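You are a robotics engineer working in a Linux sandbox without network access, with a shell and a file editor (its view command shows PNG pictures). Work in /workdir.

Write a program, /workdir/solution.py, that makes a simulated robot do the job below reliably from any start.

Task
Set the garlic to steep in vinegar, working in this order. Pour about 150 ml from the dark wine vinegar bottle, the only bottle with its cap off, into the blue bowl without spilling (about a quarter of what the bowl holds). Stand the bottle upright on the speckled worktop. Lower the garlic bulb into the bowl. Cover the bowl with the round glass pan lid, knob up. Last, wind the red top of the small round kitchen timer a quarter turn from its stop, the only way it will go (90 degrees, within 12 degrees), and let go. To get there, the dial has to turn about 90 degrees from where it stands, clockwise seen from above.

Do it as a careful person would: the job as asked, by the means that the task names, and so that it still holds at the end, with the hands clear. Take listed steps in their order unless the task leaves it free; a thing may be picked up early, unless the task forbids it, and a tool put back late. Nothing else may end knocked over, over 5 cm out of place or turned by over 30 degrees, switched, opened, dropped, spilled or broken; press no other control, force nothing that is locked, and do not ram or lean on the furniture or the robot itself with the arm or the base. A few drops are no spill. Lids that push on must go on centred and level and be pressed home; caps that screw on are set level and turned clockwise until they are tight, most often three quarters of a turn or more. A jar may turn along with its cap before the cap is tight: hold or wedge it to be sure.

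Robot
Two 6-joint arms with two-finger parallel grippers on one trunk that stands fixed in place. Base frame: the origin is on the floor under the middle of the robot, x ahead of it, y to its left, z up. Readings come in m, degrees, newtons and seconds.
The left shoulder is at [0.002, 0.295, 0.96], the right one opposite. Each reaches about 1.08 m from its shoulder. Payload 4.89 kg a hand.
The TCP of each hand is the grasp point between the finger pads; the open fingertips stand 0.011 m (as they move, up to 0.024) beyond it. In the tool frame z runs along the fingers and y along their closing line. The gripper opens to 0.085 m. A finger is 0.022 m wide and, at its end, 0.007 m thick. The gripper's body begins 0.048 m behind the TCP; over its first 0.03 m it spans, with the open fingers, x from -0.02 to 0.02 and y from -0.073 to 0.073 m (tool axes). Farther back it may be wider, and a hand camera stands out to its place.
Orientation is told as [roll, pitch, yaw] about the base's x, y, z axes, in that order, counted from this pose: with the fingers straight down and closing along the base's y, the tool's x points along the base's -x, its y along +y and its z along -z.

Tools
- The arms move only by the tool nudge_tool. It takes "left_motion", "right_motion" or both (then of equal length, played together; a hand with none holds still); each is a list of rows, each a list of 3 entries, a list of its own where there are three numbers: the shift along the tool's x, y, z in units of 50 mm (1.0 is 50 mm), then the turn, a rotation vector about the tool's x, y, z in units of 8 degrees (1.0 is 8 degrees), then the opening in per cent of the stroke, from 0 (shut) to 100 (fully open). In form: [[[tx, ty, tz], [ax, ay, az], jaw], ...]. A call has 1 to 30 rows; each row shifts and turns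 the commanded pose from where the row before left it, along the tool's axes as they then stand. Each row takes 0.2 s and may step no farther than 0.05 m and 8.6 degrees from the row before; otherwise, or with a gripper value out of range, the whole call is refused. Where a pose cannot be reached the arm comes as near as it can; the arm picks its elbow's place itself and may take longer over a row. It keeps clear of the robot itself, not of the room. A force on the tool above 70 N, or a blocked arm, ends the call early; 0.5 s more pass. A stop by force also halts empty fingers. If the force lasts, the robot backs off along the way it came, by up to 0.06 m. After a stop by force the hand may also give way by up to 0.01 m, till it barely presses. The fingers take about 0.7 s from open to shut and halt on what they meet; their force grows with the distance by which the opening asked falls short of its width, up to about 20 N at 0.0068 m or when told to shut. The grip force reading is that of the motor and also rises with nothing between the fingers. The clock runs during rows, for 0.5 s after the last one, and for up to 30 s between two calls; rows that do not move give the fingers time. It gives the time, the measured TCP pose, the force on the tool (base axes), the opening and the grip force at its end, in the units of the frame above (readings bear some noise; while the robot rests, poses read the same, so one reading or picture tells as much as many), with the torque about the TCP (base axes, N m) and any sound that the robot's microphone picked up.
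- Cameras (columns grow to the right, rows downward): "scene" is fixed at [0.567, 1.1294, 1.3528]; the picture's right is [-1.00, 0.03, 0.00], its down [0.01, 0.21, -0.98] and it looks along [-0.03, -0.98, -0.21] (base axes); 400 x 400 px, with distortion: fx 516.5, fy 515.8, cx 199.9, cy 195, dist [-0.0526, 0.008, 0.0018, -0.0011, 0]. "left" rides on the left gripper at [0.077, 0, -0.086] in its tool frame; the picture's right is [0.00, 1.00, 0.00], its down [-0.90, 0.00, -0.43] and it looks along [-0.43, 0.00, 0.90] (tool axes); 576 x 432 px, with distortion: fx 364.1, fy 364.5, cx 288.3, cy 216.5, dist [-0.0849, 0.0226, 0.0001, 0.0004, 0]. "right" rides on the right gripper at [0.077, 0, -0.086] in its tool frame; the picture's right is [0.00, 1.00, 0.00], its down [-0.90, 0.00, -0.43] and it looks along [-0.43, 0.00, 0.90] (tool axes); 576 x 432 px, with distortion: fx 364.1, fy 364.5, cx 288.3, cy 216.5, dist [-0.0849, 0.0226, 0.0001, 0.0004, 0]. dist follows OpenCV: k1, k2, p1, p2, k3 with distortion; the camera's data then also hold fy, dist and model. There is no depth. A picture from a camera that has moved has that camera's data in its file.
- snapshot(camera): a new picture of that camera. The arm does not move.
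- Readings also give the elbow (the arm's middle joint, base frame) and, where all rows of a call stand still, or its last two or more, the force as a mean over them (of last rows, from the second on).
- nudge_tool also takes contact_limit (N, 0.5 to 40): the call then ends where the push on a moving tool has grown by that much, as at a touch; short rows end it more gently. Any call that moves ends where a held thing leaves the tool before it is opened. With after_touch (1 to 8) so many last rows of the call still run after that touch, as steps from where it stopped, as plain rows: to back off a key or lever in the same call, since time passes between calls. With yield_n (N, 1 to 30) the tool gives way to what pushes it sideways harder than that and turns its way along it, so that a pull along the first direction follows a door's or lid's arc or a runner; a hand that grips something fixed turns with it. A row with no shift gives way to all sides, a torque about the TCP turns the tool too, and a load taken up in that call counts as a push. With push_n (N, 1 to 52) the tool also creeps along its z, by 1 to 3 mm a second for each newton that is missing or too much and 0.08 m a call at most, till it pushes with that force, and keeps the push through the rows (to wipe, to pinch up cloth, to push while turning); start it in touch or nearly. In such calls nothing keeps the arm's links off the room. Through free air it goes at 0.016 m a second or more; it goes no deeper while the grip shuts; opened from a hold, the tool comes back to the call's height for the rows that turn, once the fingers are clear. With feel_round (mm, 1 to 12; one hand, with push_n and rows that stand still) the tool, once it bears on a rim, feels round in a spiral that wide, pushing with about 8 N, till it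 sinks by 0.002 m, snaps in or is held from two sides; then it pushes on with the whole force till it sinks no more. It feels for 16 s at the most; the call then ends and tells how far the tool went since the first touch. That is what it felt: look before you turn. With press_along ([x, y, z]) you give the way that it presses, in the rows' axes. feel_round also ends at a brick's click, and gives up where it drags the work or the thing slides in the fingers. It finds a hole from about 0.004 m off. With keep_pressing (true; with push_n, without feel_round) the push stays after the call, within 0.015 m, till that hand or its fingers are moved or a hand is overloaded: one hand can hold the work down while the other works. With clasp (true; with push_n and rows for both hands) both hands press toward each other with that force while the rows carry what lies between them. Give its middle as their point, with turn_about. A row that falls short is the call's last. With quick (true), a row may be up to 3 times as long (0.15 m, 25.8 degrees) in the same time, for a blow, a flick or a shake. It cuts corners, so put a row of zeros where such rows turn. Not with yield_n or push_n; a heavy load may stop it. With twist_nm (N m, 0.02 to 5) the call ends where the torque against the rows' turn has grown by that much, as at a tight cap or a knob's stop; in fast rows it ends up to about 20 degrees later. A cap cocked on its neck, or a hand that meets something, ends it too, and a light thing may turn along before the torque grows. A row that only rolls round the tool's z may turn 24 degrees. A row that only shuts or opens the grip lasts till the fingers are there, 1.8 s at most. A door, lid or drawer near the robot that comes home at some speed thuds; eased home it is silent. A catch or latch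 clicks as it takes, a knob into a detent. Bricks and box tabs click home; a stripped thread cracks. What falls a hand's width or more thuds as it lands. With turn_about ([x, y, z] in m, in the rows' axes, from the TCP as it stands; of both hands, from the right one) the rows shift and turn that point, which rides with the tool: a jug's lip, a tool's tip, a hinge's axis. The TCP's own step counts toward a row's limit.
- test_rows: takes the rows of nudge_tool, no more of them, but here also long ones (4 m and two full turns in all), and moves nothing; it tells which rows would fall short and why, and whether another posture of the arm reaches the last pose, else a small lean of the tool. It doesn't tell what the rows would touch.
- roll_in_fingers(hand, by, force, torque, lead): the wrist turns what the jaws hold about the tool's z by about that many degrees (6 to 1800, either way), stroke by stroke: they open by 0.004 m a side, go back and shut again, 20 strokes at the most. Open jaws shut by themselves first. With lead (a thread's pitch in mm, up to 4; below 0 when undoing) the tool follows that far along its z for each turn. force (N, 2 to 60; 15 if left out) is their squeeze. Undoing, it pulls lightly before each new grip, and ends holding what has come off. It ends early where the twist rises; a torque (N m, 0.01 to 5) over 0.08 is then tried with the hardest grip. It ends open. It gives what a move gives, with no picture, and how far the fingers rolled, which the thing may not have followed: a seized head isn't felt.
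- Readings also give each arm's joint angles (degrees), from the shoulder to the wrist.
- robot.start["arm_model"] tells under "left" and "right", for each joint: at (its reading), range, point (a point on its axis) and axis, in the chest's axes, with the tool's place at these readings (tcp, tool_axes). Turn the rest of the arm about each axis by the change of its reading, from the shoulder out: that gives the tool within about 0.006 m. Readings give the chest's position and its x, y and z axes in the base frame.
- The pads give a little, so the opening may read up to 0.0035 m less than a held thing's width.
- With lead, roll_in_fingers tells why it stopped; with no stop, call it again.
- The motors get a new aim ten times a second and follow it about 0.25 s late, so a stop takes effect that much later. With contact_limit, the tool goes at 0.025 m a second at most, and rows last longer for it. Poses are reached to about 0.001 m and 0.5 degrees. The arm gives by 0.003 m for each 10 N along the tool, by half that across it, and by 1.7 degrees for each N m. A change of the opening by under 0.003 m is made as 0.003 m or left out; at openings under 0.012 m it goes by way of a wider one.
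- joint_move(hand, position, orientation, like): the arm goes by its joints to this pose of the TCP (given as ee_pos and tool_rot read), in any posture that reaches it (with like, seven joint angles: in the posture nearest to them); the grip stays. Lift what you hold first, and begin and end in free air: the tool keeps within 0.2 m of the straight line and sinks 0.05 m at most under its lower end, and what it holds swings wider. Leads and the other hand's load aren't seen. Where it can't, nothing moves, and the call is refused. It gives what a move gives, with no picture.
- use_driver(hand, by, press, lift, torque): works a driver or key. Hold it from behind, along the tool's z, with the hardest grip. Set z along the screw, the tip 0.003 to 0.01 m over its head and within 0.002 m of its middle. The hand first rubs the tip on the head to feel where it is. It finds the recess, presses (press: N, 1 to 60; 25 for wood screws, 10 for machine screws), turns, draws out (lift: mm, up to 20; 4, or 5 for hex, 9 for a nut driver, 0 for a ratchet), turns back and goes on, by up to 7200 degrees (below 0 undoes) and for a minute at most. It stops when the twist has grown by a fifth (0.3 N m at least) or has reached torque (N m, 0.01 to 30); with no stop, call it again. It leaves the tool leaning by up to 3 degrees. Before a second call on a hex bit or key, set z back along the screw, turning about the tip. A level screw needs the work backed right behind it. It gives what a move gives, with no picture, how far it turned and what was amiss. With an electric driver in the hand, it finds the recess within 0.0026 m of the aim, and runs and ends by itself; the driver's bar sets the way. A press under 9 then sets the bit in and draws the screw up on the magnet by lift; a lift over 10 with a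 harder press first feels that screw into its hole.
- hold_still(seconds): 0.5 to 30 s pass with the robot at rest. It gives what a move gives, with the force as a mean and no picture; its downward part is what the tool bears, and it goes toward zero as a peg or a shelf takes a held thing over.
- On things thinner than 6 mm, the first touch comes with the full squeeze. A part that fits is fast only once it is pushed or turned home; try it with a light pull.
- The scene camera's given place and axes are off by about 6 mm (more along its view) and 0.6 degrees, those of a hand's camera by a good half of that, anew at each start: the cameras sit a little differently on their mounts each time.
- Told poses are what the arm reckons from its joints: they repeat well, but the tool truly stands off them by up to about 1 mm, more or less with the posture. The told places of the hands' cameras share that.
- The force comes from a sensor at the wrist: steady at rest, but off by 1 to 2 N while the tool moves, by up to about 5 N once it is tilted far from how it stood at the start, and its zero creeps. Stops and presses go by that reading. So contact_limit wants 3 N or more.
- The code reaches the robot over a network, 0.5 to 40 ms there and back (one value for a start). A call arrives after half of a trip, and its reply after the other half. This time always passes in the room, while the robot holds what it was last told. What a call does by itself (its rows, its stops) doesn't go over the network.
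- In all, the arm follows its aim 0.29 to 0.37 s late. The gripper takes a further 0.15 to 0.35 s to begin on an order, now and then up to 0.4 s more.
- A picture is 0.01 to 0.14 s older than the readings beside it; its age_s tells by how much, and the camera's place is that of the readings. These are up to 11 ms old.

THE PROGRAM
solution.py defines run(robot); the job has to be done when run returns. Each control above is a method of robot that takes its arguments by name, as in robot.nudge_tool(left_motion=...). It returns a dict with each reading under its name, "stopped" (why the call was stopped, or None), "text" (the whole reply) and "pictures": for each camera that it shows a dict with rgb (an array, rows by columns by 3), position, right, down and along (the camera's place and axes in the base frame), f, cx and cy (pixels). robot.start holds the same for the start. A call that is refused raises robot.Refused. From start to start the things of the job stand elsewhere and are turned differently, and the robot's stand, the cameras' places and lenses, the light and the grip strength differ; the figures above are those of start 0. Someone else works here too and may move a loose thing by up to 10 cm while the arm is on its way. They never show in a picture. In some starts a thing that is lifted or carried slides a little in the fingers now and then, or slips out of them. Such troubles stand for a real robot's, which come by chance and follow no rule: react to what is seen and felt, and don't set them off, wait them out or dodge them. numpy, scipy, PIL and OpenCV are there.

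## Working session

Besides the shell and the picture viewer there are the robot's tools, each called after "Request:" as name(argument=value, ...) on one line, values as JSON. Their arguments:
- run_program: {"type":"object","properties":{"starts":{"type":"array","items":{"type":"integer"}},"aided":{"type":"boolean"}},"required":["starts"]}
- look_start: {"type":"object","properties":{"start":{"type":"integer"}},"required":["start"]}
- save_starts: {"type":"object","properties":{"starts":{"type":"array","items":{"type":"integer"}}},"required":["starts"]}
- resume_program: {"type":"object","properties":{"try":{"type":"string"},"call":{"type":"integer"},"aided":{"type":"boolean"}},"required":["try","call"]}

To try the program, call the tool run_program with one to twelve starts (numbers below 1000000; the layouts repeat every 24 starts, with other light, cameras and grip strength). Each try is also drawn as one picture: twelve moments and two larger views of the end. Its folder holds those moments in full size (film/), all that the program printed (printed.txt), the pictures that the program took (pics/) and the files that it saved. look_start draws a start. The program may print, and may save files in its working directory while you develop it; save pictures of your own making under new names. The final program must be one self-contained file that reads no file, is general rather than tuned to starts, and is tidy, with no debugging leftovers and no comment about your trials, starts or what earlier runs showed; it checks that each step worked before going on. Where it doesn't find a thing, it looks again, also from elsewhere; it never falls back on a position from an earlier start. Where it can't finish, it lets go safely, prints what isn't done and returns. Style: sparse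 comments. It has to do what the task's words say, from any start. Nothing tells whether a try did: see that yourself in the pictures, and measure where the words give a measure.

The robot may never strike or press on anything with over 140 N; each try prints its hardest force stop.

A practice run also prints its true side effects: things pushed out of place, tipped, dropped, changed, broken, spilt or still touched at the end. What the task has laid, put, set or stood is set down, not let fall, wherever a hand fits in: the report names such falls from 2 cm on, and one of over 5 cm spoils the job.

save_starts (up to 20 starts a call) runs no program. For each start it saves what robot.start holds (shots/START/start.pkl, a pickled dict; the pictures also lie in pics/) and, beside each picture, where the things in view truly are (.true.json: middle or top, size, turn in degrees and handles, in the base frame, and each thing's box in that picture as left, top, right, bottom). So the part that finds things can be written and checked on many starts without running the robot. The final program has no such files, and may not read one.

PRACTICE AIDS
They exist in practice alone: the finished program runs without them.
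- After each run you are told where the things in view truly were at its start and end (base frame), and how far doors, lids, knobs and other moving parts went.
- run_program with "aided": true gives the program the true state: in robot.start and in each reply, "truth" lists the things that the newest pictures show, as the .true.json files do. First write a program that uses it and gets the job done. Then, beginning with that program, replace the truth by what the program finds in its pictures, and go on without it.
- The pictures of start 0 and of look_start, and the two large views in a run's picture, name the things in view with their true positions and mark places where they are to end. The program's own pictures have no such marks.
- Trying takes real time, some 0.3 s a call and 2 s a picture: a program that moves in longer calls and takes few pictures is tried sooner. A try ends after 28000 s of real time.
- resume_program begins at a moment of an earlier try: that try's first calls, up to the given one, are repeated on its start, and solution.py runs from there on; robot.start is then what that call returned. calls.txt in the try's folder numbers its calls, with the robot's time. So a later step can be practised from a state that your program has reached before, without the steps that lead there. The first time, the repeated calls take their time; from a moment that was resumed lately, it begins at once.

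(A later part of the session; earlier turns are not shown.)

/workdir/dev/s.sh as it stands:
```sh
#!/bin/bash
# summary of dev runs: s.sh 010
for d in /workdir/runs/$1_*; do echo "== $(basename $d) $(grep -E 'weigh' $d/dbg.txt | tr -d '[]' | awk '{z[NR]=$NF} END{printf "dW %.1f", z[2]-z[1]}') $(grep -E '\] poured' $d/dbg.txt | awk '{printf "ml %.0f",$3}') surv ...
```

Request:
run_program(starts=[25,29,24,26], aided=true)

```text
start 25: the program ran to its end; ended at 344 s after 226 calls; force stops 0; side effects: none; picture: runs/013_start25/film.png
truly, at the start (base frame, m): wine vinegar bottle middle [0.759, 0.11, 1.071], turned -88.0 degrees; cereal bowl middle [0.56, -0.14, 0.979], turned -90.0 degrees; corner worktop top [0.68, -0.24, 0.945], turned -90.0 degrees; garlic bulb middle [0.657, 0.054, 0.973], turned 155.0 degrees; saucepan lid middle [0.486, 0.07, 0.974], turned -160.0 degrees; dial middle [0.423, -0.326, 0.993], turned to 0.0 degrees (shut 0.0, open 355.0); mixer lid middle [0.72, -0.37, 1.26], turned -90.0 degrees; kitchen timer middle [0.423, -0.326, 0.962], turned -25.0 degrees; mixer jug middle [0.667, -0.37, 1.129], turned -90.0 degrees; front large ring knob middle [0.39, 0.54, 0.872], turned to 0.0 degrees (shut 0.0, open 150.0); mixer dial middle [0.529, -0.43, 0.989], turned to 0.0 degrees (shut 0.0, open 90.0); front small ring knob middle [0.39, 0.425, 0.872], turned to 0.0 degrees (shut 0.0, open 150.0); jug mixer plug middle [0.47, -0.628, 1.1], turned 180.0 degrees; jug mixer middle [0.694, -0.37, 1.101], turned -90.0 degrees; back small ring knob middle [0.39, 0.31, 0.872], turned to 0.0 degrees (shut 0.0, open 150.0)
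truly, at the end (base frame, m): wine vinegar bottle middle [0.75, 0.06, 1.071], turned -78.0 degrees; cereal bowl middle [0.56, -0.14, 0.979], turned -90.0 degrees; corner worktop top [0.68, -0.24, 0.945], turned -90.0 degrees; garlic bulb middle [0.557, -0.141, 0.981], turned 136.0 degrees; saucepan lid middle [0.559, -0.142, 1.042], turned -140.0 degrees; dial middle [0.423, -0.328, 0.993], turned to 88.6 degrees (shut 0.0, open 355.0); jug mixer plug middle [0.47, -0.628, 1.1], turned 180.0 degrees; mixer lid middle [0.72, -0.37, 1.26], turned -90.0 degrees; mixer jug middle [0.667, -0.37, 1.129], turned -90.0 degrees; mixer dial middle [0.529, -0.43, 0.989], turned to 0.0 degrees (shut 0.0, open 90.0); kitchen timer middle [0.423, -0.328, 0.962], turned -28.0 degrees; jug mixer cord middle [0.523, -0.584, 0.972]; jug mixer middle [0.694, -0.37, 1.101], turned -90.0 degrees
truly, parts that move: dial turns from 0 (shut) to 355 (open) degrees: 0 at the start, 0 to 89.4 on the way, 88.6 at the end; front large ring knob turns from 0 (shut) to 150 (open) degrees: 0 at the start, 0 to 0 on the way, 0 at the end; mixer dial turns from 0 (shut) to 90 (open) degrees: 0 at the start, 0 to 0 on the way, 0 at the end; front small ring knob turns from 0 (shut) to 150 (open) degrees: 0 at the start, 0 to 0 on the way, 0 at the end; back small ring knob turns from 0 (shut) to 150 (open) degrees: 0 at the start, 0 to 0 on the way, 0 at the end; back large ring knob turns from 0 (shut) to 150 (open) degrees: 0 at the start, 0 to 0 on the way, 0 at the end; top corner unit drawer slides from 0 (shut) to 475 (open) mm: 0 at the start, 0 to 0 on the way, 0 at the end; second corner unit drawer slides from 0 (shut) to 475 (open) mm: 0 at the start, 0 to 0 on the way, 0 at the end
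add_garlic: the garlic slipped out
Done: about 153 ml poured, timer wound by 92 degrees
cpu 69 calls 226 rss 571

start 29: the program ran to its end; ended at 335 s after 217 calls; force stops 0; side effects: none; picture: runs/013_start29/film.png
truly, at the start (base frame, m): wine vinegar bottle middle [0.72, 0.119, 1.071], turned 18.0 degrees; cereal bowl middle [0.56, -0.14, 0.979], turned -90.0 degrees; corner worktop top [0.68, -0.24, 0.945], turned -90.0 degrees; garlic bulb middle [0.762, 0.025, 0.973], turned -90.0 degrees; saucepan lid middle [0.477, 0.051, 0.974], turned 172.0 degrees; dial middle [0.417, -0.38, 0.993], turned to 0.0 degrees (shut 0.0, open 355.0); mixer lid middle [0.72, -0.37, 1.26], turned -90.0 degrees; kitchen timer middle [0.417, -0.38, 0.962], turned 50.0 degrees; bicarbonate lid middle [0.728, -0.05, 1.061], turned -162.0 degrees; back large ring knob middle [0.39, 0.195, 0.872], turned to 0.0 degrees (shut 0.0, open 150.0); mixer jug middle [0.668, -0.37, 1.129], turned -90.0 degrees
truly, at the end (base frame, m): wine vinegar bottle middle [0.628, 0.059, 1.071], turned 28.0 degrees; cereal bowl middle [0.56, -0.14, 0.979], turned -90.0 degrees; corner worktop top [0.68, -0.24, 0.945], turned -90.0 degrees; garlic bulb middle [0.558, -0.131, 0.981], turned -89.0 degrees; saucepan lid middle [0.561, -0.139, 1.042], turned -167.0 degrees; dial middle [0.417, -0.38, 0.993], turned to 90.8 degrees (shut 0.0, open 355.0); jug mixer plug middle [0.47, -0.628, 1.1], turned -180.0 degrees; mixer lid middle [0.72, -0.37, 1.26], turned -90.0 degrees; mixer jug middle [0.668, -0.37, 1.129], turned -90.0 degrees; mixer dial middle [0.529, -0.43, 0.989], turned to 0.0 degrees (shut 0.0, open 90.0); kitchen timer middle [0.417, -0.38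, 0.962], turned 49.0 degrees; jug mixer cord middle [0.523, -0.584, 0.972]; jug mixer middle [0.694, -0.37, 1.101], turned -90.0 degrees
truly, parts that move: dial turns from 0 (shut) to 355 (open) degrees: 0 at the start, 0 to 91.5 on the way, 90.8 at the end; back large ring knob turns from 0 (shut) to 150 (open) degrees: 0 at the start, 0 to 0 on the way, 0 at the end; back small ring knob turns from 0 (shut) to 150 (open) degrees: 0 at the start, 0 to 0 on the way, 0 at the end; front small ring knob turns from 0 (shut) to 150 (open) degrees: 0 at the start, 0 to 0 on the way, 0 at the end; mixer dial turns from 0 (shut) to 90 (open) degrees: 0 at the start, 0 to 0 on the way, 0 at the end; top corner unit drawer slides from 0 (shut) to 475 (open) mm: 0 at the start, 0 to 0 on the way, 0 at the end; second corner unit drawer slides from 0 (shut) to 475 (open) mm: 0 at the start, 0 to 0 on the way, 0 at the end
cover_bowl: the lid slipped out
Done: about 153 ml poured, timer wound by 92 degrees
cpu 69 calls 217 rss 564

start 24: the program ran to its end; ended at 394 s after 257 calls; force stops 0; side effects: none; picture: runs/013_start24/film.png
truly, at the start (base frame, m): wine vinegar bottle middle [0.784, 0.111, 1.071], turned -2.0 degrees; cereal bowl middle [0.56, -0.14, 0.979], turned -90.0 degrees; corner worktop top [0.68, -0.24, 0.945], turned -90.0 degrees; garlic bulb middle [0.69, 0.128, 0.973], turned -85.0 degrees; saucepan lid middle [0.5, 0.04, 0.974], turned -90.0 degrees; dial middle [0.422, -0.262, 0.993], turned to 0.0 degrees (shut 0.0, open 355.0); back large ring knob middle [0.39, 0.195, 0.872], turned to 0.0 degrees (shut 0.0, open 150.0); kitchen timer middle [0.422, -0.262, 0.962], turned -165.0 degrees; bicarbonate lid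 middle [0.728, -0.05, 1.061], turned -162.0 degrees; back small ring knob middle [0.39, 0.31, 0.872], turned to 0.0 degrees (shut 0.0, open 150.0); walnut oil bottle cap middle [0.822, 0.01, 1.195], turned -134.0 degrees; bicarbonate tub middle [0.728, -0.05, 1.004], turned -162.0 degrees; mixer lid middle [0.72, -0.37, 1.26], turned -90.0 degrees; mixer jug middle [0.667, -0.37, 1.129], turned -90.0 degrees; cider vinegar bottle cap middle [0.876, 0.115, 1.166], turned -99.0 degrees; walnut oil bottle middle [0.822, 0.01, 1.075], turned -134.0 degrees
truly, at the end (base frame, m): wine vinegar bottle middle [0.76, 0.072, 1.071], turned -23.0 degrees; cereal bowl middle [0.56, -0.14, 0.979], turned -90.0 degrees; corner worktop top [0.68, -0.24, 0.945], turned -90.0 degrees; garlic bulb middle [0.559, -0.14, 0.981], turned -111.0 degrees; saucepan lid middle [0.559, -0.141, 1.042], turned -169.0 degrees; dial middle [0.422, -0.261, 0.993], turned to 89.1 degrees (shut 0.0, open 355.0); jug mixer plug middle [0.47, -0.628, 1.1], turned 180.0 degrees; mixer lid middle [0.72, -0.37, 1.26], turned -90.0 degrees; mixer jug middle [0.667, -0.37, 1.129], turned -90.0 degrees; mixer dial middle [0.529, -0.43, 0.989], turned to 0.0 degrees (shut 0.0, open 90.0); kitchen timer middle [0.422, -0.261, 0.962], turned -166.0 degrees; jug mixer cord middle [0.523, -0.584, 0.972]; jug mixer middle [0.694, -0.37, 1.101], turned -90.0 degrees
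truly, parts that move: dial turns from 0 (shut) to 355 (open) degrees: 0 at the start, 0 to 89.9 on the way, 89.1 at the end; back large ring knob turns from 0 (shut) to 150 (open) degrees: 0 at the start, 0 to 0 on the way, 0 at the end; back small ring knob turns from 0 (shut) to 150 (open) degrees: 0 at the start, 0 to 0 on the way, 0 at the end; front small ring knob turns from 0 (shut) to 150 (open) degrees: 0 at the start, 0 to 0 on the way, 0 at the end; mixer dial turns from 0 (shut) to 90 (open) degrees: 0 at the start, 0 to 0 on the way, 0 at the end; top corner unit drawer slides from 0 (shut) to 475 (open) mm: 0 at the start, 0 to 0 on the way, 0 at the end
add_garlic: the garlic slipped out
Done: about 157 ml poured, timer wound by 92 degrees
cpu 78 calls 257 rss 568

start 26: the program ran to its end; ended at 394 s after 249 calls; force stops 0; side effects: none; picture: runs/013_start26/film.png
truly, at the start (base frame, m): wine vinegar bottle middle [0.804, 0.11, 1.071], turned -159.0 degrees; cereal bowl middle [0.541, -0.128, 0.979], turned 13.0 degrees; corner worktop top [0.68, -0.24, 0.945], turned -90.0 degrees; garlic bulb middle [0.704, 0.075, 0.973], turned 65.0 degrees; saucepan lid middle [0.564, 0.069, 0.974], turned 91.0 degrees; dial middle [0.481, -0.457, 0.993], turned to 0.0 degrees (shut 0.0, open 355.0); front large ring knob middle [0.39, 0.54, 0.872], turned to 0.0 degrees (shut 0.0, open 150.0); front small ring knob middle [0.39, 0.425, 0.872], turned to 0.0 degrees (shut 0.0, open 150.0); mixer lid middle [0.72, -0.37, 1.26], turned -90.0 degrees; back small ring knob middle [0.39, 0.31, 0.872], turned to 0.0 degrees (shut 0.0, open 150.0); mixer jug middle [0.667, -0.37, 1.129], turned -90.0 degrees
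truly, at the end (base frame, m): wine vinegar bottle middle [0.783, 0.107, 1.071], turned -169.0 degrees; cereal bowl middle [0.541, -0.128, 0.979], turned 13.0 degrees; corner worktop top [0.68, -0.24, 0.945], turned -90.0 degrees; garlic bulb middle [0.542, -0.125, 0.981], turned 33.0 degrees; saucepan lid middle [0.541, -0.128, 1.042], turned 63.0 degrees; dial middle [0.481, -0.458, 0.993], turned to 88.8 degrees (shut 0.0, open 355.0); jug mixer plug middle [0.47, -0.628, 1.1], turned 180.0 degrees; mixer lid middle [0.72, -0.37, 1.26], turned -90.0 degrees; mixer jug middle [0.667, -0.37, 1.129], turned -90.0 degrees; mixer dial middle [0.529, -0.43, 0.989], turned to 0.0 degrees (shut 0.0, open 90.0); kitchen timer middle [0.481, -0.458, 0.962], turned -173.0 degrees; jug mixer cord middle [0.523, -0.584, 0.972]; jug mixer middle [0.694, -0.37, 1.101], turned -90.0 degrees; back small ring knob middle [0.39, 0.31, 0.872], turned to 0.0 degrees (shut 0.0, open 150.0); back large ring knob middle [0.39, 0.195, 0.872], turned to 0.0 degrees (shut 0.0, open 150.0)
truly, parts that move: dial turns from 0 (shut) to 355 (open) degrees: 0 at the start, 0 to 89.5 on the way, 88.8 at the end; front large ring knob turns from 0 (shut) to 150 (open) degrees: 0 at the start, 0 to 0 on the way, 0 at the end; front small ring knob turns from 0 (shut) to 150 (open) degrees: 0 at the start, 0 to 0 on the way, 0 at the end; back small ring knob turns from 0 (shut) to 150 (open) degrees: 0 at the start, 0 to 0 on the way, 0 at the end; back large ring knob turns from 0 (shut) to 150 (open) degrees: 0 at the start, 0 to 0 on the way, 0 at the end; mixer dial turns from 0 (shut) to 90 (open) degrees: 0 at the start, 0 to 0 on the way, 0 at the end; top corner unit drawer slides from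 0 (shut) to 475 (open) mm: 0 at the start, 0 to 0 on the way, 0 at the end; second corner unit drawer slides from 0 (shut) to 475 (open) mm: 0 at the start, 0 to 0 on the way, 0 at the end
cover_bowl: the lid slipped out
Done: about 159 ml poured, timer wound by 92 degrees
cpu 76 calls 249 rss 566
```

```bash
cd /workdir && dev/s.sh 013; for s in 25 29 24 26; do echo == $s; grep -E "mode|hold|set down|PRINT|poured|weigh" runs/013_start$s/dbg.txt | cut -c1-220; done
```

```text
== 013_start24 dW 2.5 ml 157 survey 0.57 0.78 0.6 0.82 0.88  gaps 0.02 0.022 0.0194 0.0594 0.0446 0.0446  pour 0.0182 0.0182 0.0155 0.0183  minroute -0.0001 above 0.0058 0.0002 0.0007 0.0001  searches 4
[161] PRINT add_garlic: the garlic slipped out
== 013_start25 dW 1.5 ml 153 survey 0.68 0.77 0.43 0.84 0.86  gaps 0.0255 0.0241 0.0302 0.0594 0.0551  pour 0.0194 0.0191 0.019  minroute 0.007 above 0.0001 -0.0 0.0002  searches 3
[145] PRINT add_garlic: the garlic slipped out
== 013_start26 dW 1.1 ml 159 survey 0.66 0.74 0.56 0.9 0.88  gaps 0.0215 0.0175 0.0566 0.0566 0.0211 0.0211  pour 0.0201 0.0201 0.0165 0.0215 0.0165  minroute 0.0031 above 0.0064 0.0069 0.0029 0.0028  searches 3
[194] PRINT cover_bowl: the lid slipped out
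== 013_start29 dW 1.7 ml 153 survey 0.49 0.75 0.45 0.73 0.77  gaps 0.0519 0.0074 0.0594 0.0594 0.0549  pour 0.0153 0.0189 0.0189  minroute -0.0089 above -0.0014 0.0034 -0.0001  searches 2
[175] PRINT cover_bowl: the lid slipped out
== 25
[0] mode 0
[43] hold 12 0.0 0.33 0.02 True TRUE [0.59, 0.004, 1.16] 13 
[46] hold 1 0.0 0.45 0.45 False TRUE [0.597, 0.0, 1.149] 1 
[48] weigh None None [-4.2  3.7 -8.1]
[119] weigh None None [-3.5  3.5 -6.6]
[119] poured 152.65660087914267 F [-3.5  3.5 -6.6]
[122] hold 1 0.0 0.52 0.52 False TRUE [0.598, 0.001, 1.149] 1 
[125] set down bottle True above 0.0001 F [-3.3  3.7 -6.1]
[145] PRINT add_garlic: the garlic slipped out
[180] set down garlic True above -0.0 F [-1.   0.7  1.8]
[200] set down lid True above 0.0002 F [-1.4  0.6 -2.1]
[226] PRINT Done: about 153 ml poured, timer wound by 92 degrees
[226] PRINT cpu 69 calls 226 rss 571
== 29
[0] mode 1
[43] hold -14 0.002 0.3 0.03 True TRUE [0.627, -0.013, 1.138] 13 
[46] hold 2 0.0 0.29 0.29 False TRUE [0.62, -0.009, 1.142] 1 
[48] weigh None None [  1.8   1.5 -10.8]
[119] weigh None None [ 2.2  1.7 -9.1]
[119] poured 152.65660087914267 F [ 2.2  1.7 -9.1]
[122] hold 1 0.0 0.28 0.28 False TRUE [0.62, -0.009, 1.141] 1 
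[125] set down bottle True above -0.0014 F [ 2.1  0.4 -7.1]
[158] set down garlic True above 0.0034 F [1.  0.5 0.8]
[175] PRINT cover_bowl: the lid slipped out
[198] set down lid True above -0.0001 F [ 0.3  0.2 -1.9]
[217] PRINT Done: about 153 ml poured, timer wound by 92 degrees
[217] PRINT cpu 69 calls 217 rss 564
== 24
[0] mode 2
[50] hold 0 -0.002 0.53 0.53 False TRUE [0.633, -0.013, 1.14] 0 
[52] weigh None None [  2.6  -1.4 -10.4]
[125] weigh None None [ 2.4 -1.6 -7.9]
[125] poured 157.30247230118098 F [ 2.4 -1.6 -7.9]
[128] hold 0 0.0 0.63 0.63 False TRUE [0.633, -0.013, 1.139] 0 
[131] set down bottle True above 0.0058 F [ 1.1 -0.6 -5.5]
[135] hold -12 -0.006 0.41 0.14 True TRUE [0.627, -0.009, 1.144] 12 
[138] hold 0 0.0 0.66 0.66 False TRUE [0.633, -0.014, 1.139] 0 
[141] set down bottle True above 0.0002 F [ 2.6 -1.8 -5.3]
[161] PRINT add_garlic: the garlic slipped out
[187] set down garlic True above 0.0007 F [0.1 0.  1.6]
[218] set down lid True above 0.0001 F [ 0.5  0.5 -2.9]
[257] PRINT Done: about 157 ml poured, timer wound by 92 degrees
[257] PRINT cpu 78 calls 257 rss 568
== 26
[0] mode 3
[49] hold 0 0.004 0.29 0.25 False TRUE [0.603, 0.003, 1.164] 0 
[51] weigh None None [ -0.5   1.9 -10.4]
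[124] weigh None None [-1.6  2.3 -9.3]
[124] poured 158.8649281604915 F [-1.6  2.3 -9.3]
[127] hold 0 0.01 0.33 0.18 True TRUE [0.602, 0.004, 1.16] 1 
[130] hold 0 0.0 0.44 0.44 False TRUE [0.613, -0.002, 1.159] 0 
[133] set down bottle True above 0.0064 F [-0.8  2.8 -8.7]
[137] hold 10 -0.004 0.45 0.05 True TRUE [0.597, 0.005, 1.17] 11 
[140] hold 0 0.004 0.47 0.44 False TRUE [0.61, 0.0, 1.154] 2 
[143] set down bottle True above 0.0069 F [-0.4  2.6 -6.9]
[177] set down garlic True above 0.0029 F [-0.1  0.6  1.8]
[194] PRINT cover_bowl: the lid slipped out
[217] set down lid True above 0.0028 F [-0.3 -0.3 -1.2]
[249] PRINT Done: about 159 ml poured, timer wound by 92 degrees
[249] PRINT cpu 76 calls 249 rss 566
```

```bash
cd /workdir && cat dev/p0_head.py dev/p1_view.py dev/p2_find.py
```

```text
"""Pour vinegar into the bowl, add the garlic, cover the bowl and wind the timer."""
import collections
import functools
import itertools

import cv2
import numpy as np
from scipy import ndimage
from scipy.optimize import least_squares
from scipy.spatial.transform import Rotation, Slerp

UP = np.array([0., 0., 1.])

# The part of the room that is mapped: its corner and its size in 1 mm cells.
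MAP_CORNER = np.array([.28, -.72])
MAP_CELLS = (800, 1000)


class Trouble(Exception):
    """The job cannot go on."""


class Setback(Trouble):
    """A step went wrong and may be tried again."""


# Geometry

def turn(vector):
    return Rotation.from_rotvec(vector).as_matrix()


def turn_between(a, b):
    """Rotation vector, in the axes of a, that takes a to b."""
    return Rotation.from_matrix(np.swapaxes(a, -1, -2) @ b).as_rotvec()


def aim(heading, dip, roll=180):
    """Tool axes that point to a compass heading and dip below level; at roll 0 the camera is on top."""
    angles = np.stack(np.broadcast_arrays(heading, 90 + np.asarray(dip), np.asarray(roll) + 180), -1)
    return Rotation.from_euler('ZYZ', angles, degrees=True).as_matrix()


def bearing(degrees):
    angle = np.radians(degrees)
    return np.stack([np.cos(angle), np.sin(angle), np.zeros_like(angle)], -1)


def at(xy, z):
    xy = np.asarray(xy, float)[..., :2]
    return np.concatenate([xy, np.broadcast_to(z, xy.shape[:-1])[..., None]], -1)


def apart(a, b):
    """Level distance."""
    return np.linalg.norm((a - b)[..., :2], axis=-1)


def choices(*values):
    """All combinations of these values, one array for each."""
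    return [grid.ravel() for grid in np.meshgrid(*values, indexing='ij')]


def patch(centre, reach, step):
    """Points of a level grid within reach of a centre."""
    line = np.arange(-(reach // step), reach // step + 1) * step
    grid = at(np.stack(choices(line, line), -1), 0.)
    return centre + grid[np.linalg.norm(grid, axis=1) <= reach]


def ring(feet, radius, height, count=48):
    return feet[..., None, :] + radius * bearing(np.arange(count) * 360 / count) + height * UP


def ramp(value, low, high):
    return np.clip((value - low) / (high - low), 0, 1)


def map_points(step=1):
    cells = np.mgrid[:MAP_CELLS[0]:step, :MAP_CELLS[1]:step]
    return np.moveaxis(cells, 0, -1) / 1000 + MAP_CORNER


def blur(image, sigma):
    return cv2.GaussianBlur(image, (0, 0), sigma)


def disc(radius):
    return cv2.getStructuringElement(cv2.MORPH_ELLIPSE, (2 * radius + 1,) * 2)


# Pictures

class View:
    """A picture of a hand camera and where it was taken from."""

    def __init__(self, picture, hand, opening, mount):
        self.hand = hand
        self.rgb = picture['rgb']
        self.grey = np.log(self.rgb.mean(2, dtype=np.float32) + 12)
        colour = np.log(blur(self.rgb + np.float32(12), 1))
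        self.colour = colour - np.median(colour[self.grey > np.median(self.grey)], axis=0)
        self.edge_images = {}
        self.lens = np.array([[picture['f'], 0, picture['cx']], [0, picture['fy'], picture['cy']], [0, 0, 1]])
        self.dist = np.array(picture['dist'], float)
        self.told = np.array(picture['position']), np.column_stack([picture[k] for k in ('right', 'down', 'along')])
        self.mount(mount)
        rows, columns = np.mgrid[:self.rgb.shape[0], :self.rgb.shape[1]]
        aside = abs(columns - picture['cx']) / picture['f'] - 4.2 * opening
        below = (rows - picture['cy']) / picture['fy'] + 1.6 * (.085 - opening)
        self.hidden = (aside > -.06) & (below > .12 + np.clip(aside - .12, 0, .17))

    def mount(self, error):
        position, axes = self.told
        self.position, self.axes = position + axes @ error[:3], axes @ turn(error[3:])

    def project(self, points):
        x, y, depth = np.moveaxis((points - self.position) @ self.axes, -1, 0)
        ahead = depth > .7 * np.hypot(x, y)
        x, y = (np.where(ahead, v, 9) / np.where(ahead, depth, 1) for v in (x, y))
        k1, k2, p1, p2, k3 = self.dist
        r2 = np.minimum(x * x + y * y, 2)
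        radial = 1 + r2 * (k1 + r2 * (k2 + r2 * k3))
        return (self.lens[0, 0] * (x * radial + 2 * p1 * x * y + p2 * (r2 + 2 * x * x)) + self.lens[0, 2],
                self.lens[1, 1] * (y * radial + 2 * p2 * x * y + p1 * (r2 + 2 * y * y)) + self.lens[1, 2])

    def pixels(self, image, u, v):
        """The image's values at these places; NaN outside it and on the fingers."""
        image = image.astype(np.float32)
        image[self.hidden] = np.nan
        block = (u.size // 1024 + 1, 1024)
        places = (np.resize(np.nan_to_num(a, nan=-9).astype(np.float32), block) for a in (u, v))
        values = cv2.remap(image, *places, cv2.INTER_LINEAR, borderValue=(np.nan,) * 4)
        return values.reshape(-1, *image.shape[2:])[:u.size].reshape(u.shape + image.shape[2:])

    def sample(self, image, points):
        return self.pixels(image, *self.project(points))

    def edges(self, sigma):
        """Edge strength times the cosine and sine of twice the edge normal's angle."""
        image = blur(np.log(self.rgb + np.float32(15)), sigma)
        gx, gy = (sigma * cv2.Sobel(image, cv2.CV_32F, *axis) / 8 for axis in ((1, 0), (0, 1)))
        power = (gx * gx + gy * gy).mean(2)
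        doubled = np.dstack([(gx * gx - gy * gy).mean(2), 2 * (gx * gy).mean(2)])
        return doubled / ((power + 1e-5) ** .5 * (power + .06 ** 2) ** .35 * .06 ** .3)[..., None]

    def follows(self, curves, sigma):
        """For each point of these curves, how well an edge of the picture runs along it."""
        u, v = self.project(curves)
        du, dv = np.gradient(u, axis=-1), np.gradient(v, axis=-1)
        if sigma not in self.edge_images:
            self.edge_images[sigma] = self.edges(sigma)
        edges = self.pixels(self.edge_images[sigma], u, v)
        return (edges[..., 0] * (dv * dv - du * du) - edges[..., 1] * 2 * du * dv) / (du * du + dv * dv + 1e-9)

    def grain(self):
        """How much each pixel's surroundings look like speckle, from 0 to 1."""
        image = np.sqrt(self.rgb.mean(2, dtype=np.float32))
        gx, gy = np.gradient(.5 * np.tanh((blur(image, .7) - blur(image, 2)) / .5))
        xx, yy, xy = (blur(product, 1.6) for product in (gx * gx, gy * gy, gx * gy))
        weakest = np.sqrt(np.maximum(xx + yy - np.hypot(xx - yy, 2 * xy), 0))
        return ramp(weakest / np.percentile(weakest, 75), .3, .9)

    def speckle(self, top):
        """The fine pattern of the map's plane at this height, and where it is in the picture."""
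        flat = self.sample(self.grey, at(map_points(), top))
        fine = blur(flat, .9) - blur(flat, 2.5)
        return .1 * np.tanh(np.nan_to_num(fine) / .1), np.isfinite(fine)


def match_speckle(first, second, top):
    """Pairs of map points at which two speckle() patterns show the same spot."""
    (a, seen_a), (b, seen_b) = first, second
    half, reach = 13, 13
    shared = cv2.erode((seen_a & seen_b).astype(np.uint8), np.ones((2 * half + 1,) * 2))
    margin = half + reach
    pairs = []
    for i in range(margin, MAP_CELLS[0] - margin, 24):
        for j in range(margin, MAP_CELLS[1] - margin, 24):
            patch = a[i - half:i + half + 1, j - half:j + half + 1]
            if not shared[i, j] or patch.std() < .015:
                continue
            fit = cv2.matchTemplate(b[i - margin:i + margin + 1, j - margin:j + margin + 1], patch, cv2.TM_CCOEFF_NORMED)
            u, v = np.unravel_index(fit.argmax(), fit.shape)
            if fit[u, v] < .6 or min(u, v) == 0 or max(u, v) == 2 * reach or (fit > .7 * fit[u, v]).sum() > 22:
                continue
            shift = [k - reach + (lo - hi) / (2 * (lo + hi - 2 * fit[u, v]) - 1e-9)
                     for k, lo, hi in ((u, fit[u - 1, v], fit[u + 1, v]), (v, fit[u, v - 1], fit[u, v + 1]))]
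            pairs.append([(i, j), (i + shift[0], j + shift[1])])
    return at(np.reshape(pairs, (-1, 2, 2)) / 1000 + MAP_CORNER, top)


def worktop_height(first, second):
    heights = np.arange(.84, 1.05, .015)
    counts = np.array([len(match_speckle(first.speckle(z), second.speckle(z), z)) for z in heights])
    if counts.max() < 8:
        raise Trouble('the speckled worktop is not in sight')
    best = counts > .6 * counts.max()
    return np.average(heights[best], weights=counts[best])


def calibrate(views, top):
    """The worktop's height and each camera's error on its mount, from the speckle seen in all views."""
    spread = np.r_[.05, np.tile([.004] * 3 + [.005] * 3, 2), np.tile([.0004] * 3 + [.0012] * 3, len(views))]
    guess = np.r_[top, np.zeros(len(spread) - 1)]

    def apply(values):
        mounts = {'left': values[1:7], 'right': values[7:13]}
        for view, own in zip(views, values[13:].reshape(-1, 6)):
            view.mount(mounts[view.hand] + own)
        return values[0], mounts

    def landing(view, rays, height):
        rays = rays @ view.axes.T
        return view.position[:2] + rays[:, :2] * (height - view.position[2]) / rays[:, 2:]

    def misfit(values):
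        height = apply(values)[0]
        gaps = [(landing(a, rays_a, height) - landing(b, rays_b, height)).ravel() for a, rays_a, b, rays_b in links]
        return np.concatenate([np.arcsinh(gap / .0003) for gap in gaps] + [(values - guess) / spread])

    unknowns = guess
    for _ in range(2):
        patterns = [view.speckle(top) for view in views]
        links = []
        for i, a in enumerate(views):
            for j, b in enumerate(views[:i]):
                pairs = match_speckle(patterns[i], patterns[j], top)
                if len(pairs) >= 5:
                    links.append((a, (pairs[:, 0] - a.position) @ a.axes, b, (pairs[:, 1] - b.position) @ b.axes))
        unknowns = least_squares(misfit, unknowns, x_scale=spread, max_nfev=25).x
        top, mounts = apply(unknowns)
    return top, mounts


def bare_cells(views, top):
    """For each view, the map cells in which it shows the same speckle as a view from another place."""
    slopes = [np.gradient(view.speckle(top)[0]) for view in views]
    power = [blur(gx * gx + gy * gy, 2.5) + 2e-5 for gx, gy in slopes]
    bare = np.zeros((len(views), *MAP_CELLS), np.uint8)
    for i, j in itertools.combinations(range(len(views)), 2):
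        if np.linalg.norm(views[i].position - views[j].position) > .05:
            (ax, ay), (bx, by) = slopes[i], slopes[j]
            scale = np.sqrt(power[i] * power[j])
            xx, yy, xy = (blur(product, 2.5) / scale for product in (ax * bx, ay * by, ax * by + ay * bx))
            alike = (xx + yy > .6) & (xx + yy - np.hypot(xx - yy, xy) > .1)
            alike = cv2.morphologyEx(alike.astype(np.uint8), cv2.MORPH_OPEN, disc(2))
            _, labels, stats, _ = cv2.connectedComponentsWithStats(alike)
            bare[[i, j]] |= (stats[:, cv2.CC_STAT_AREA] > 300)[labels] & alike
    return bare


# The things of the job

def front_arc(feet, radius, height, eye):
    sight = eye - feet
    facing = np.degrees(np.arctan2(sight[:, 1:2], sight[:, :1]))
    return feet[:, None] + radius * bearing(facing + np.linspace(-75, 75, 18)) + height * UP


def spheroid(feet, radius, half_height, height, eye):
    """The outline of a spheroid as seen from eye."""
    scale = np.array([radius, radius, half_height])
    centres = feet + height * UP
    sight = ((eye - centres) / scale)[:, None]
    distance = np.linalg.norm(sight, axis=-1, keepdims=True)
    across = np.cross(sight, [.01, 1, 0])
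    across /= np.linalg.norm(across, axis=-1, keepdims=True)
    circle = bearing(np.arange(40) * 9)
    circle = circle[:, :1] * across + circle[:, 1:2] * np.cross(sight / distance, across)
    return centres[:, None] + scale * (circle * np.sqrt(1 - distance ** -2) + sight / distance ** 2)


def flanks(feet, heights, radii, eye):
    """The two sides of an upright round body as seen from eye."""
    sight = (eye - feet)[:, None]
    cosine = (radii + np.gradient(radii, heights) * (sight[..., 2] - heights)) / np.hypot(sight[..., 0], sight[..., 1])
    spread = np.arccos(np.where(abs(cosine) < .9, cosine, np.nan))
    facing = np.arctan2(sight[..., 1], sight[..., 0])
    return [feet[:, None] + radii[:, None] * bearing(np.degrees(facing + side * spread)) + heights[:, None] * UP
            for side in (-1, 1)]


class Thing:
    """A round thing: its radius by height, its looks, and the middle of its foot once it is found."""

    name = heights = radii = foot = None
    sure = .5
    doubt = 0.

    def outline(self, feet, eye):
        raise NotImplementedError

    def tint(self, view, feet):
        raise NotImplementedError

    def likeness(self, views, feet, sigma):
        """For each foot, how well edges follow the thing's outline and how well its colour fits."""
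        edge, tint, seen = np.zeros((3, len(feet)))
        for view in views:
            middles = feet + self.heights[-1] / 3 * UP
            u, v = view.project(middles)
            shown = np.flatnonzero((abs(u - view.lens[0, 2]) < 330) & (abs(v - view.lens[1, 2]) < 260))
            for part in np.array_split(shown, len(shown) // 2000 + 1) if len(shown) else ():
                zoom = np.clip(np.round(.7 / np.linalg.norm(middles[part] - view.position, axis=1).mean()) / 2, 1, 2)
                curves = self.outline(feet[part], view.position)
                agree = np.hstack([view.follows(curve, sigma * zoom) for curve in curves])
                share = np.isfinite(agree).mean(1)
                colours = self.tint(view, feet[part])
                edge[part] += np.nan_to_num(agree).mean(1)
                tint[part] += share * np.nansum(colours, 1) / (np.isfinite(colours).sum(1) + 1e-3)
                seen[part] += share
        return edge / (seen + .25 * len(views) ** .5), tint / (seen + 1e-3)

    def best_fit(self, views, feet):
        """The foot near one of these places that fits the views best, and how well."""
        edge, tint = self.likeness(views, feet, 2.)
        rough = edge * tint
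        fits = []
        for _ in range(3):
            foot = feet[rough.argmax()]
            rough[np.linalg.norm(feet - foot, axis=1) < .015] = -1
            for step, sigma in ((.0015, 1.2), (.0004, .8)):
                near = patch(foot, 3.5 * step, step)
                edge, tint = self.likeness(views, near, sigma)
                foot = near[edge.argmax()]
            fits.append((edge.max() * tint[edge.argmax()], foot))
        return max(fits, key=lambda fit: fit[0])

    def shell(self):
        """Points on its surface, from the middle of its foot."""
        heights = np.linspace(0, self.heights[-1], max(5, int(self.heights[-1] / .018)))
        radii = np.interp(heights, self.heights, self.radii)
        return np.vstack([ring(np.zeros(3), r, h, 6 + int(r * 220)) for r, h in zip(radii, heights)])

    def gap(self, points, foot=None):
        """The distance of points from the thing, below zero inside it."""
        offset = points - (self.foot if foot is None else foot)
        aside = np.hypot(offset[..., 0], offset[..., 1]) - np.interp(offset[..., 2], self.heights, self.radii) - self.doubt
        above = offset[..., 2] - self.heights[-1]
        return np.hypot(np.maximum(aside, 0), np.maximum(above, 0)) + np.minimum(np.maximum(aside, above), 0)


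class Bottle(Thing):
    name, sure = 'bottle', .36
    heights, radii = (0, .113, .15, .17, .22, .253), (.039, .039, .0275, .029, .013, .013)
    dark_to = .2

    def outline(self, feet, eye):
        heights = np.arange(.006, self.dark_to, .005)
        radii = np.interp(heights, (0, .03, .085, .118, .152, .172, .2), (.036, .039, .039, .0365, .0248, .0264, .017))
        arcs = ((.035, .005), (.035, .005), (.038, .032), (.038, .117), (.038, .122), (.027, .151), (.028, .171))
        return flanks(feet, heights, radii, eye) + [front_arc(feet, r, h, eye) for r, h in arcs if h < self.dark_to]

    def tint(self, view, feet):
        unlabelled = np.hstack([front_arc(feet, r, h, view.position) for r, h in ((.032, .016), (.028, .124))])
        dark = np.nan_to_num(view.sample(ramp(view.colour.mean(2), -.4, -.9), unlabelled), nan=.2)
        return ramp(dark.mean(1, keepdims=True), 0, .35)

    def pose_likeness(self, view, feet, axes):
        """For each pose over the worktop, how well edges follow the outline and speckle ends at the foot's sides."""
        origins, eyes = np.zeros_like(feet), np.einsum('nij,ni->nj', axes, view.position - feet)
        heights, grain = np.arange(.006, .075, .004), view.grain()

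        def placed(curve):
            return feet[:, None] + curve @ axes.swapaxes(1, 2)

        def grain_at(radius):
            curves = flanks(origins, heights, np.full(len(heights), radius), eyes)
            return view.sample(grain, placed(np.hstack(curves + [front_arc(origins, radius - .002, .004, eyes)])))

        edge = np.hstack([view.follows(placed(curve), 1.2) for curve in self.outline(origins, eyes)])
        contrast = grain_at(.045) + grain_at(.042) - grain_at(.036) - grain_at(.033)
        return np.nan_to_num(edge).mean(1) * np.maximum(np.nan_to_num(contrast).mean(1), 0)


class Bowl(Thing):
    name = 'bowl'
    heights, radii = (0, .03, .068), (.045, .066, .075)
    inner_heights = (.008, .008, .0144, .0221, .0294, .034, .0408, .062)
    inner_radii = (.02, .032, .0391, .0473, .0541, .0578, .0626, .07)

    def outline(self, feet, eye):
        return [ring(feet, .0725, .070, 72)]

    def tint(self, view, feet):
        blue = ramp(view.colour[..., 2] - view.colour[..., 0], .2, .5)
        wall = np.nan_to_num(view.sample(blue, ring(feet, .074, .062))).mean(1, keepdims=True)
        return .5 + .5 * ramp(wall, 0, .15)

    def contents(self, view, empty, empty_foot):
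        """The millilitres in the bowl, from how far up its wall it is darker than in a view of it empty."""
        lengths = np.r_[0, np.cumsum(np.hypot(np.diff(self.inner_heights), np.diff(self.inner_radii)))]
        marks = np.arange(0, lengths[-1], .0002)
        heights, radii = (np.interp(marks, lengths, values) for values in (self.inner_heights, self.inner_radii))
        volumes = np.r_[0, np.cumsum(1e6 * np.pi * radii[1:] ** 2 * np.diff(heights))]
        away = np.degrees(np.arctan2(*(self.foot - view.position)[1::-1]))
        wall = self.foot + radii[:, None] * bearing(away + np.linspace(-100, 100, 41))[:, None] + heights[:, None] * UP
        change = view.sample(view.grey, wall) - empty.sample(empty.grey, wall - self.foot + empty_foot)
        change = np.nan_to_num(change - np.nanmedian(change[:, -50:]))
        wet = np.cumsum(np.clip(-change - .5, -.3, .3), axis=1).argmax(1)
        return volumes[int(np.median(wet))]


class Lid(Thing):
    name = 'lid'
    heights, radii = (0, .012, .036, .04, .058), (.09, .09, .045, .022, .022)

    def outline(self, feet, eye):
        return [ring(feet, .079, .0105), ring(feet, .09, .009), spheroid(feet, .02, .006, .054, eye)]

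    def tint(self, view, feet):
        return np.ones((len(feet), 1))


class Garlic(Thing):
    name, sure = 'garlic', .28
    heights, radii = (0, .02, .04, .056), (.02, .028, .02, .006)

    def outline(self, feet, eye):
        return [spheroid(feet, .0272, .022, .02, eye)]

    def tint(self, view, feet):
        red, green, blue = np.moveaxis(view.colour, -1, 0)
        pink = ramp(red + blue - 2 * green, -.04, .06) * ramp(green, -1.1, -.7) * ramp(red - green, .4, .25)
        return view.sample(pink, np.concatenate([ring(feet, radius, .022, 10) for radius in (.008, .017)], 1))


class Timer(Thing):
    name = 'timer'
    heights, radii = (0, .057), (.033, .032)

    def outline(self, feet, eye):
        return [spheroid(feet, .0302, .005, .052, eye)]

    def tint(self, view, feet):
        red = ramp(view.colour[..., 0] - view.colour[..., 1], .4, .8)
        return view.sample(red, np.concatenate([ring(feet, radius, .055, 10) for radius in (.01, .022)], 1))

    def unrolled(self, view, image, heights):
        """The side that faces the camera, by whole degrees of bearing and height."""
        facing = bearing(np.arange(360.))
        sight = at(view.position - self.foot, 0.)
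        side = view.sample(image, self.foot + .031 * facing[:, None] + np.multiply.outer(heights, UP))
        side[facing @ sight < .031 + .3 * (np.linalg.norm(sight) - .031)] = np.nan
        return side

    def slip(self, before, after):
        """By how many degrees the scale has stayed behind the hand between two views from its grip."""
        first, second = (self.unrolled(before, view.grey - blur(view.grey, 4), np.linspace(.036, .045, 10))
                         for view in (before, after))
        slips = np.arange(-10, 61)
        pairs = [np.array([np.roll(first, slip, 0), second]).reshape(2, -1) for slip in slips]
        pairs = [pair[:, np.isfinite(pair).all(0)] for pair in pairs]
        alike = np.array([np.corrcoef(pair)[0, 1] if pair.shape[1] > 300 else 0 for pair in pairs])
        return slips[alike.argmax()] if alike.max() > max(.6, alike[slips == 0] + .1) else 0
```

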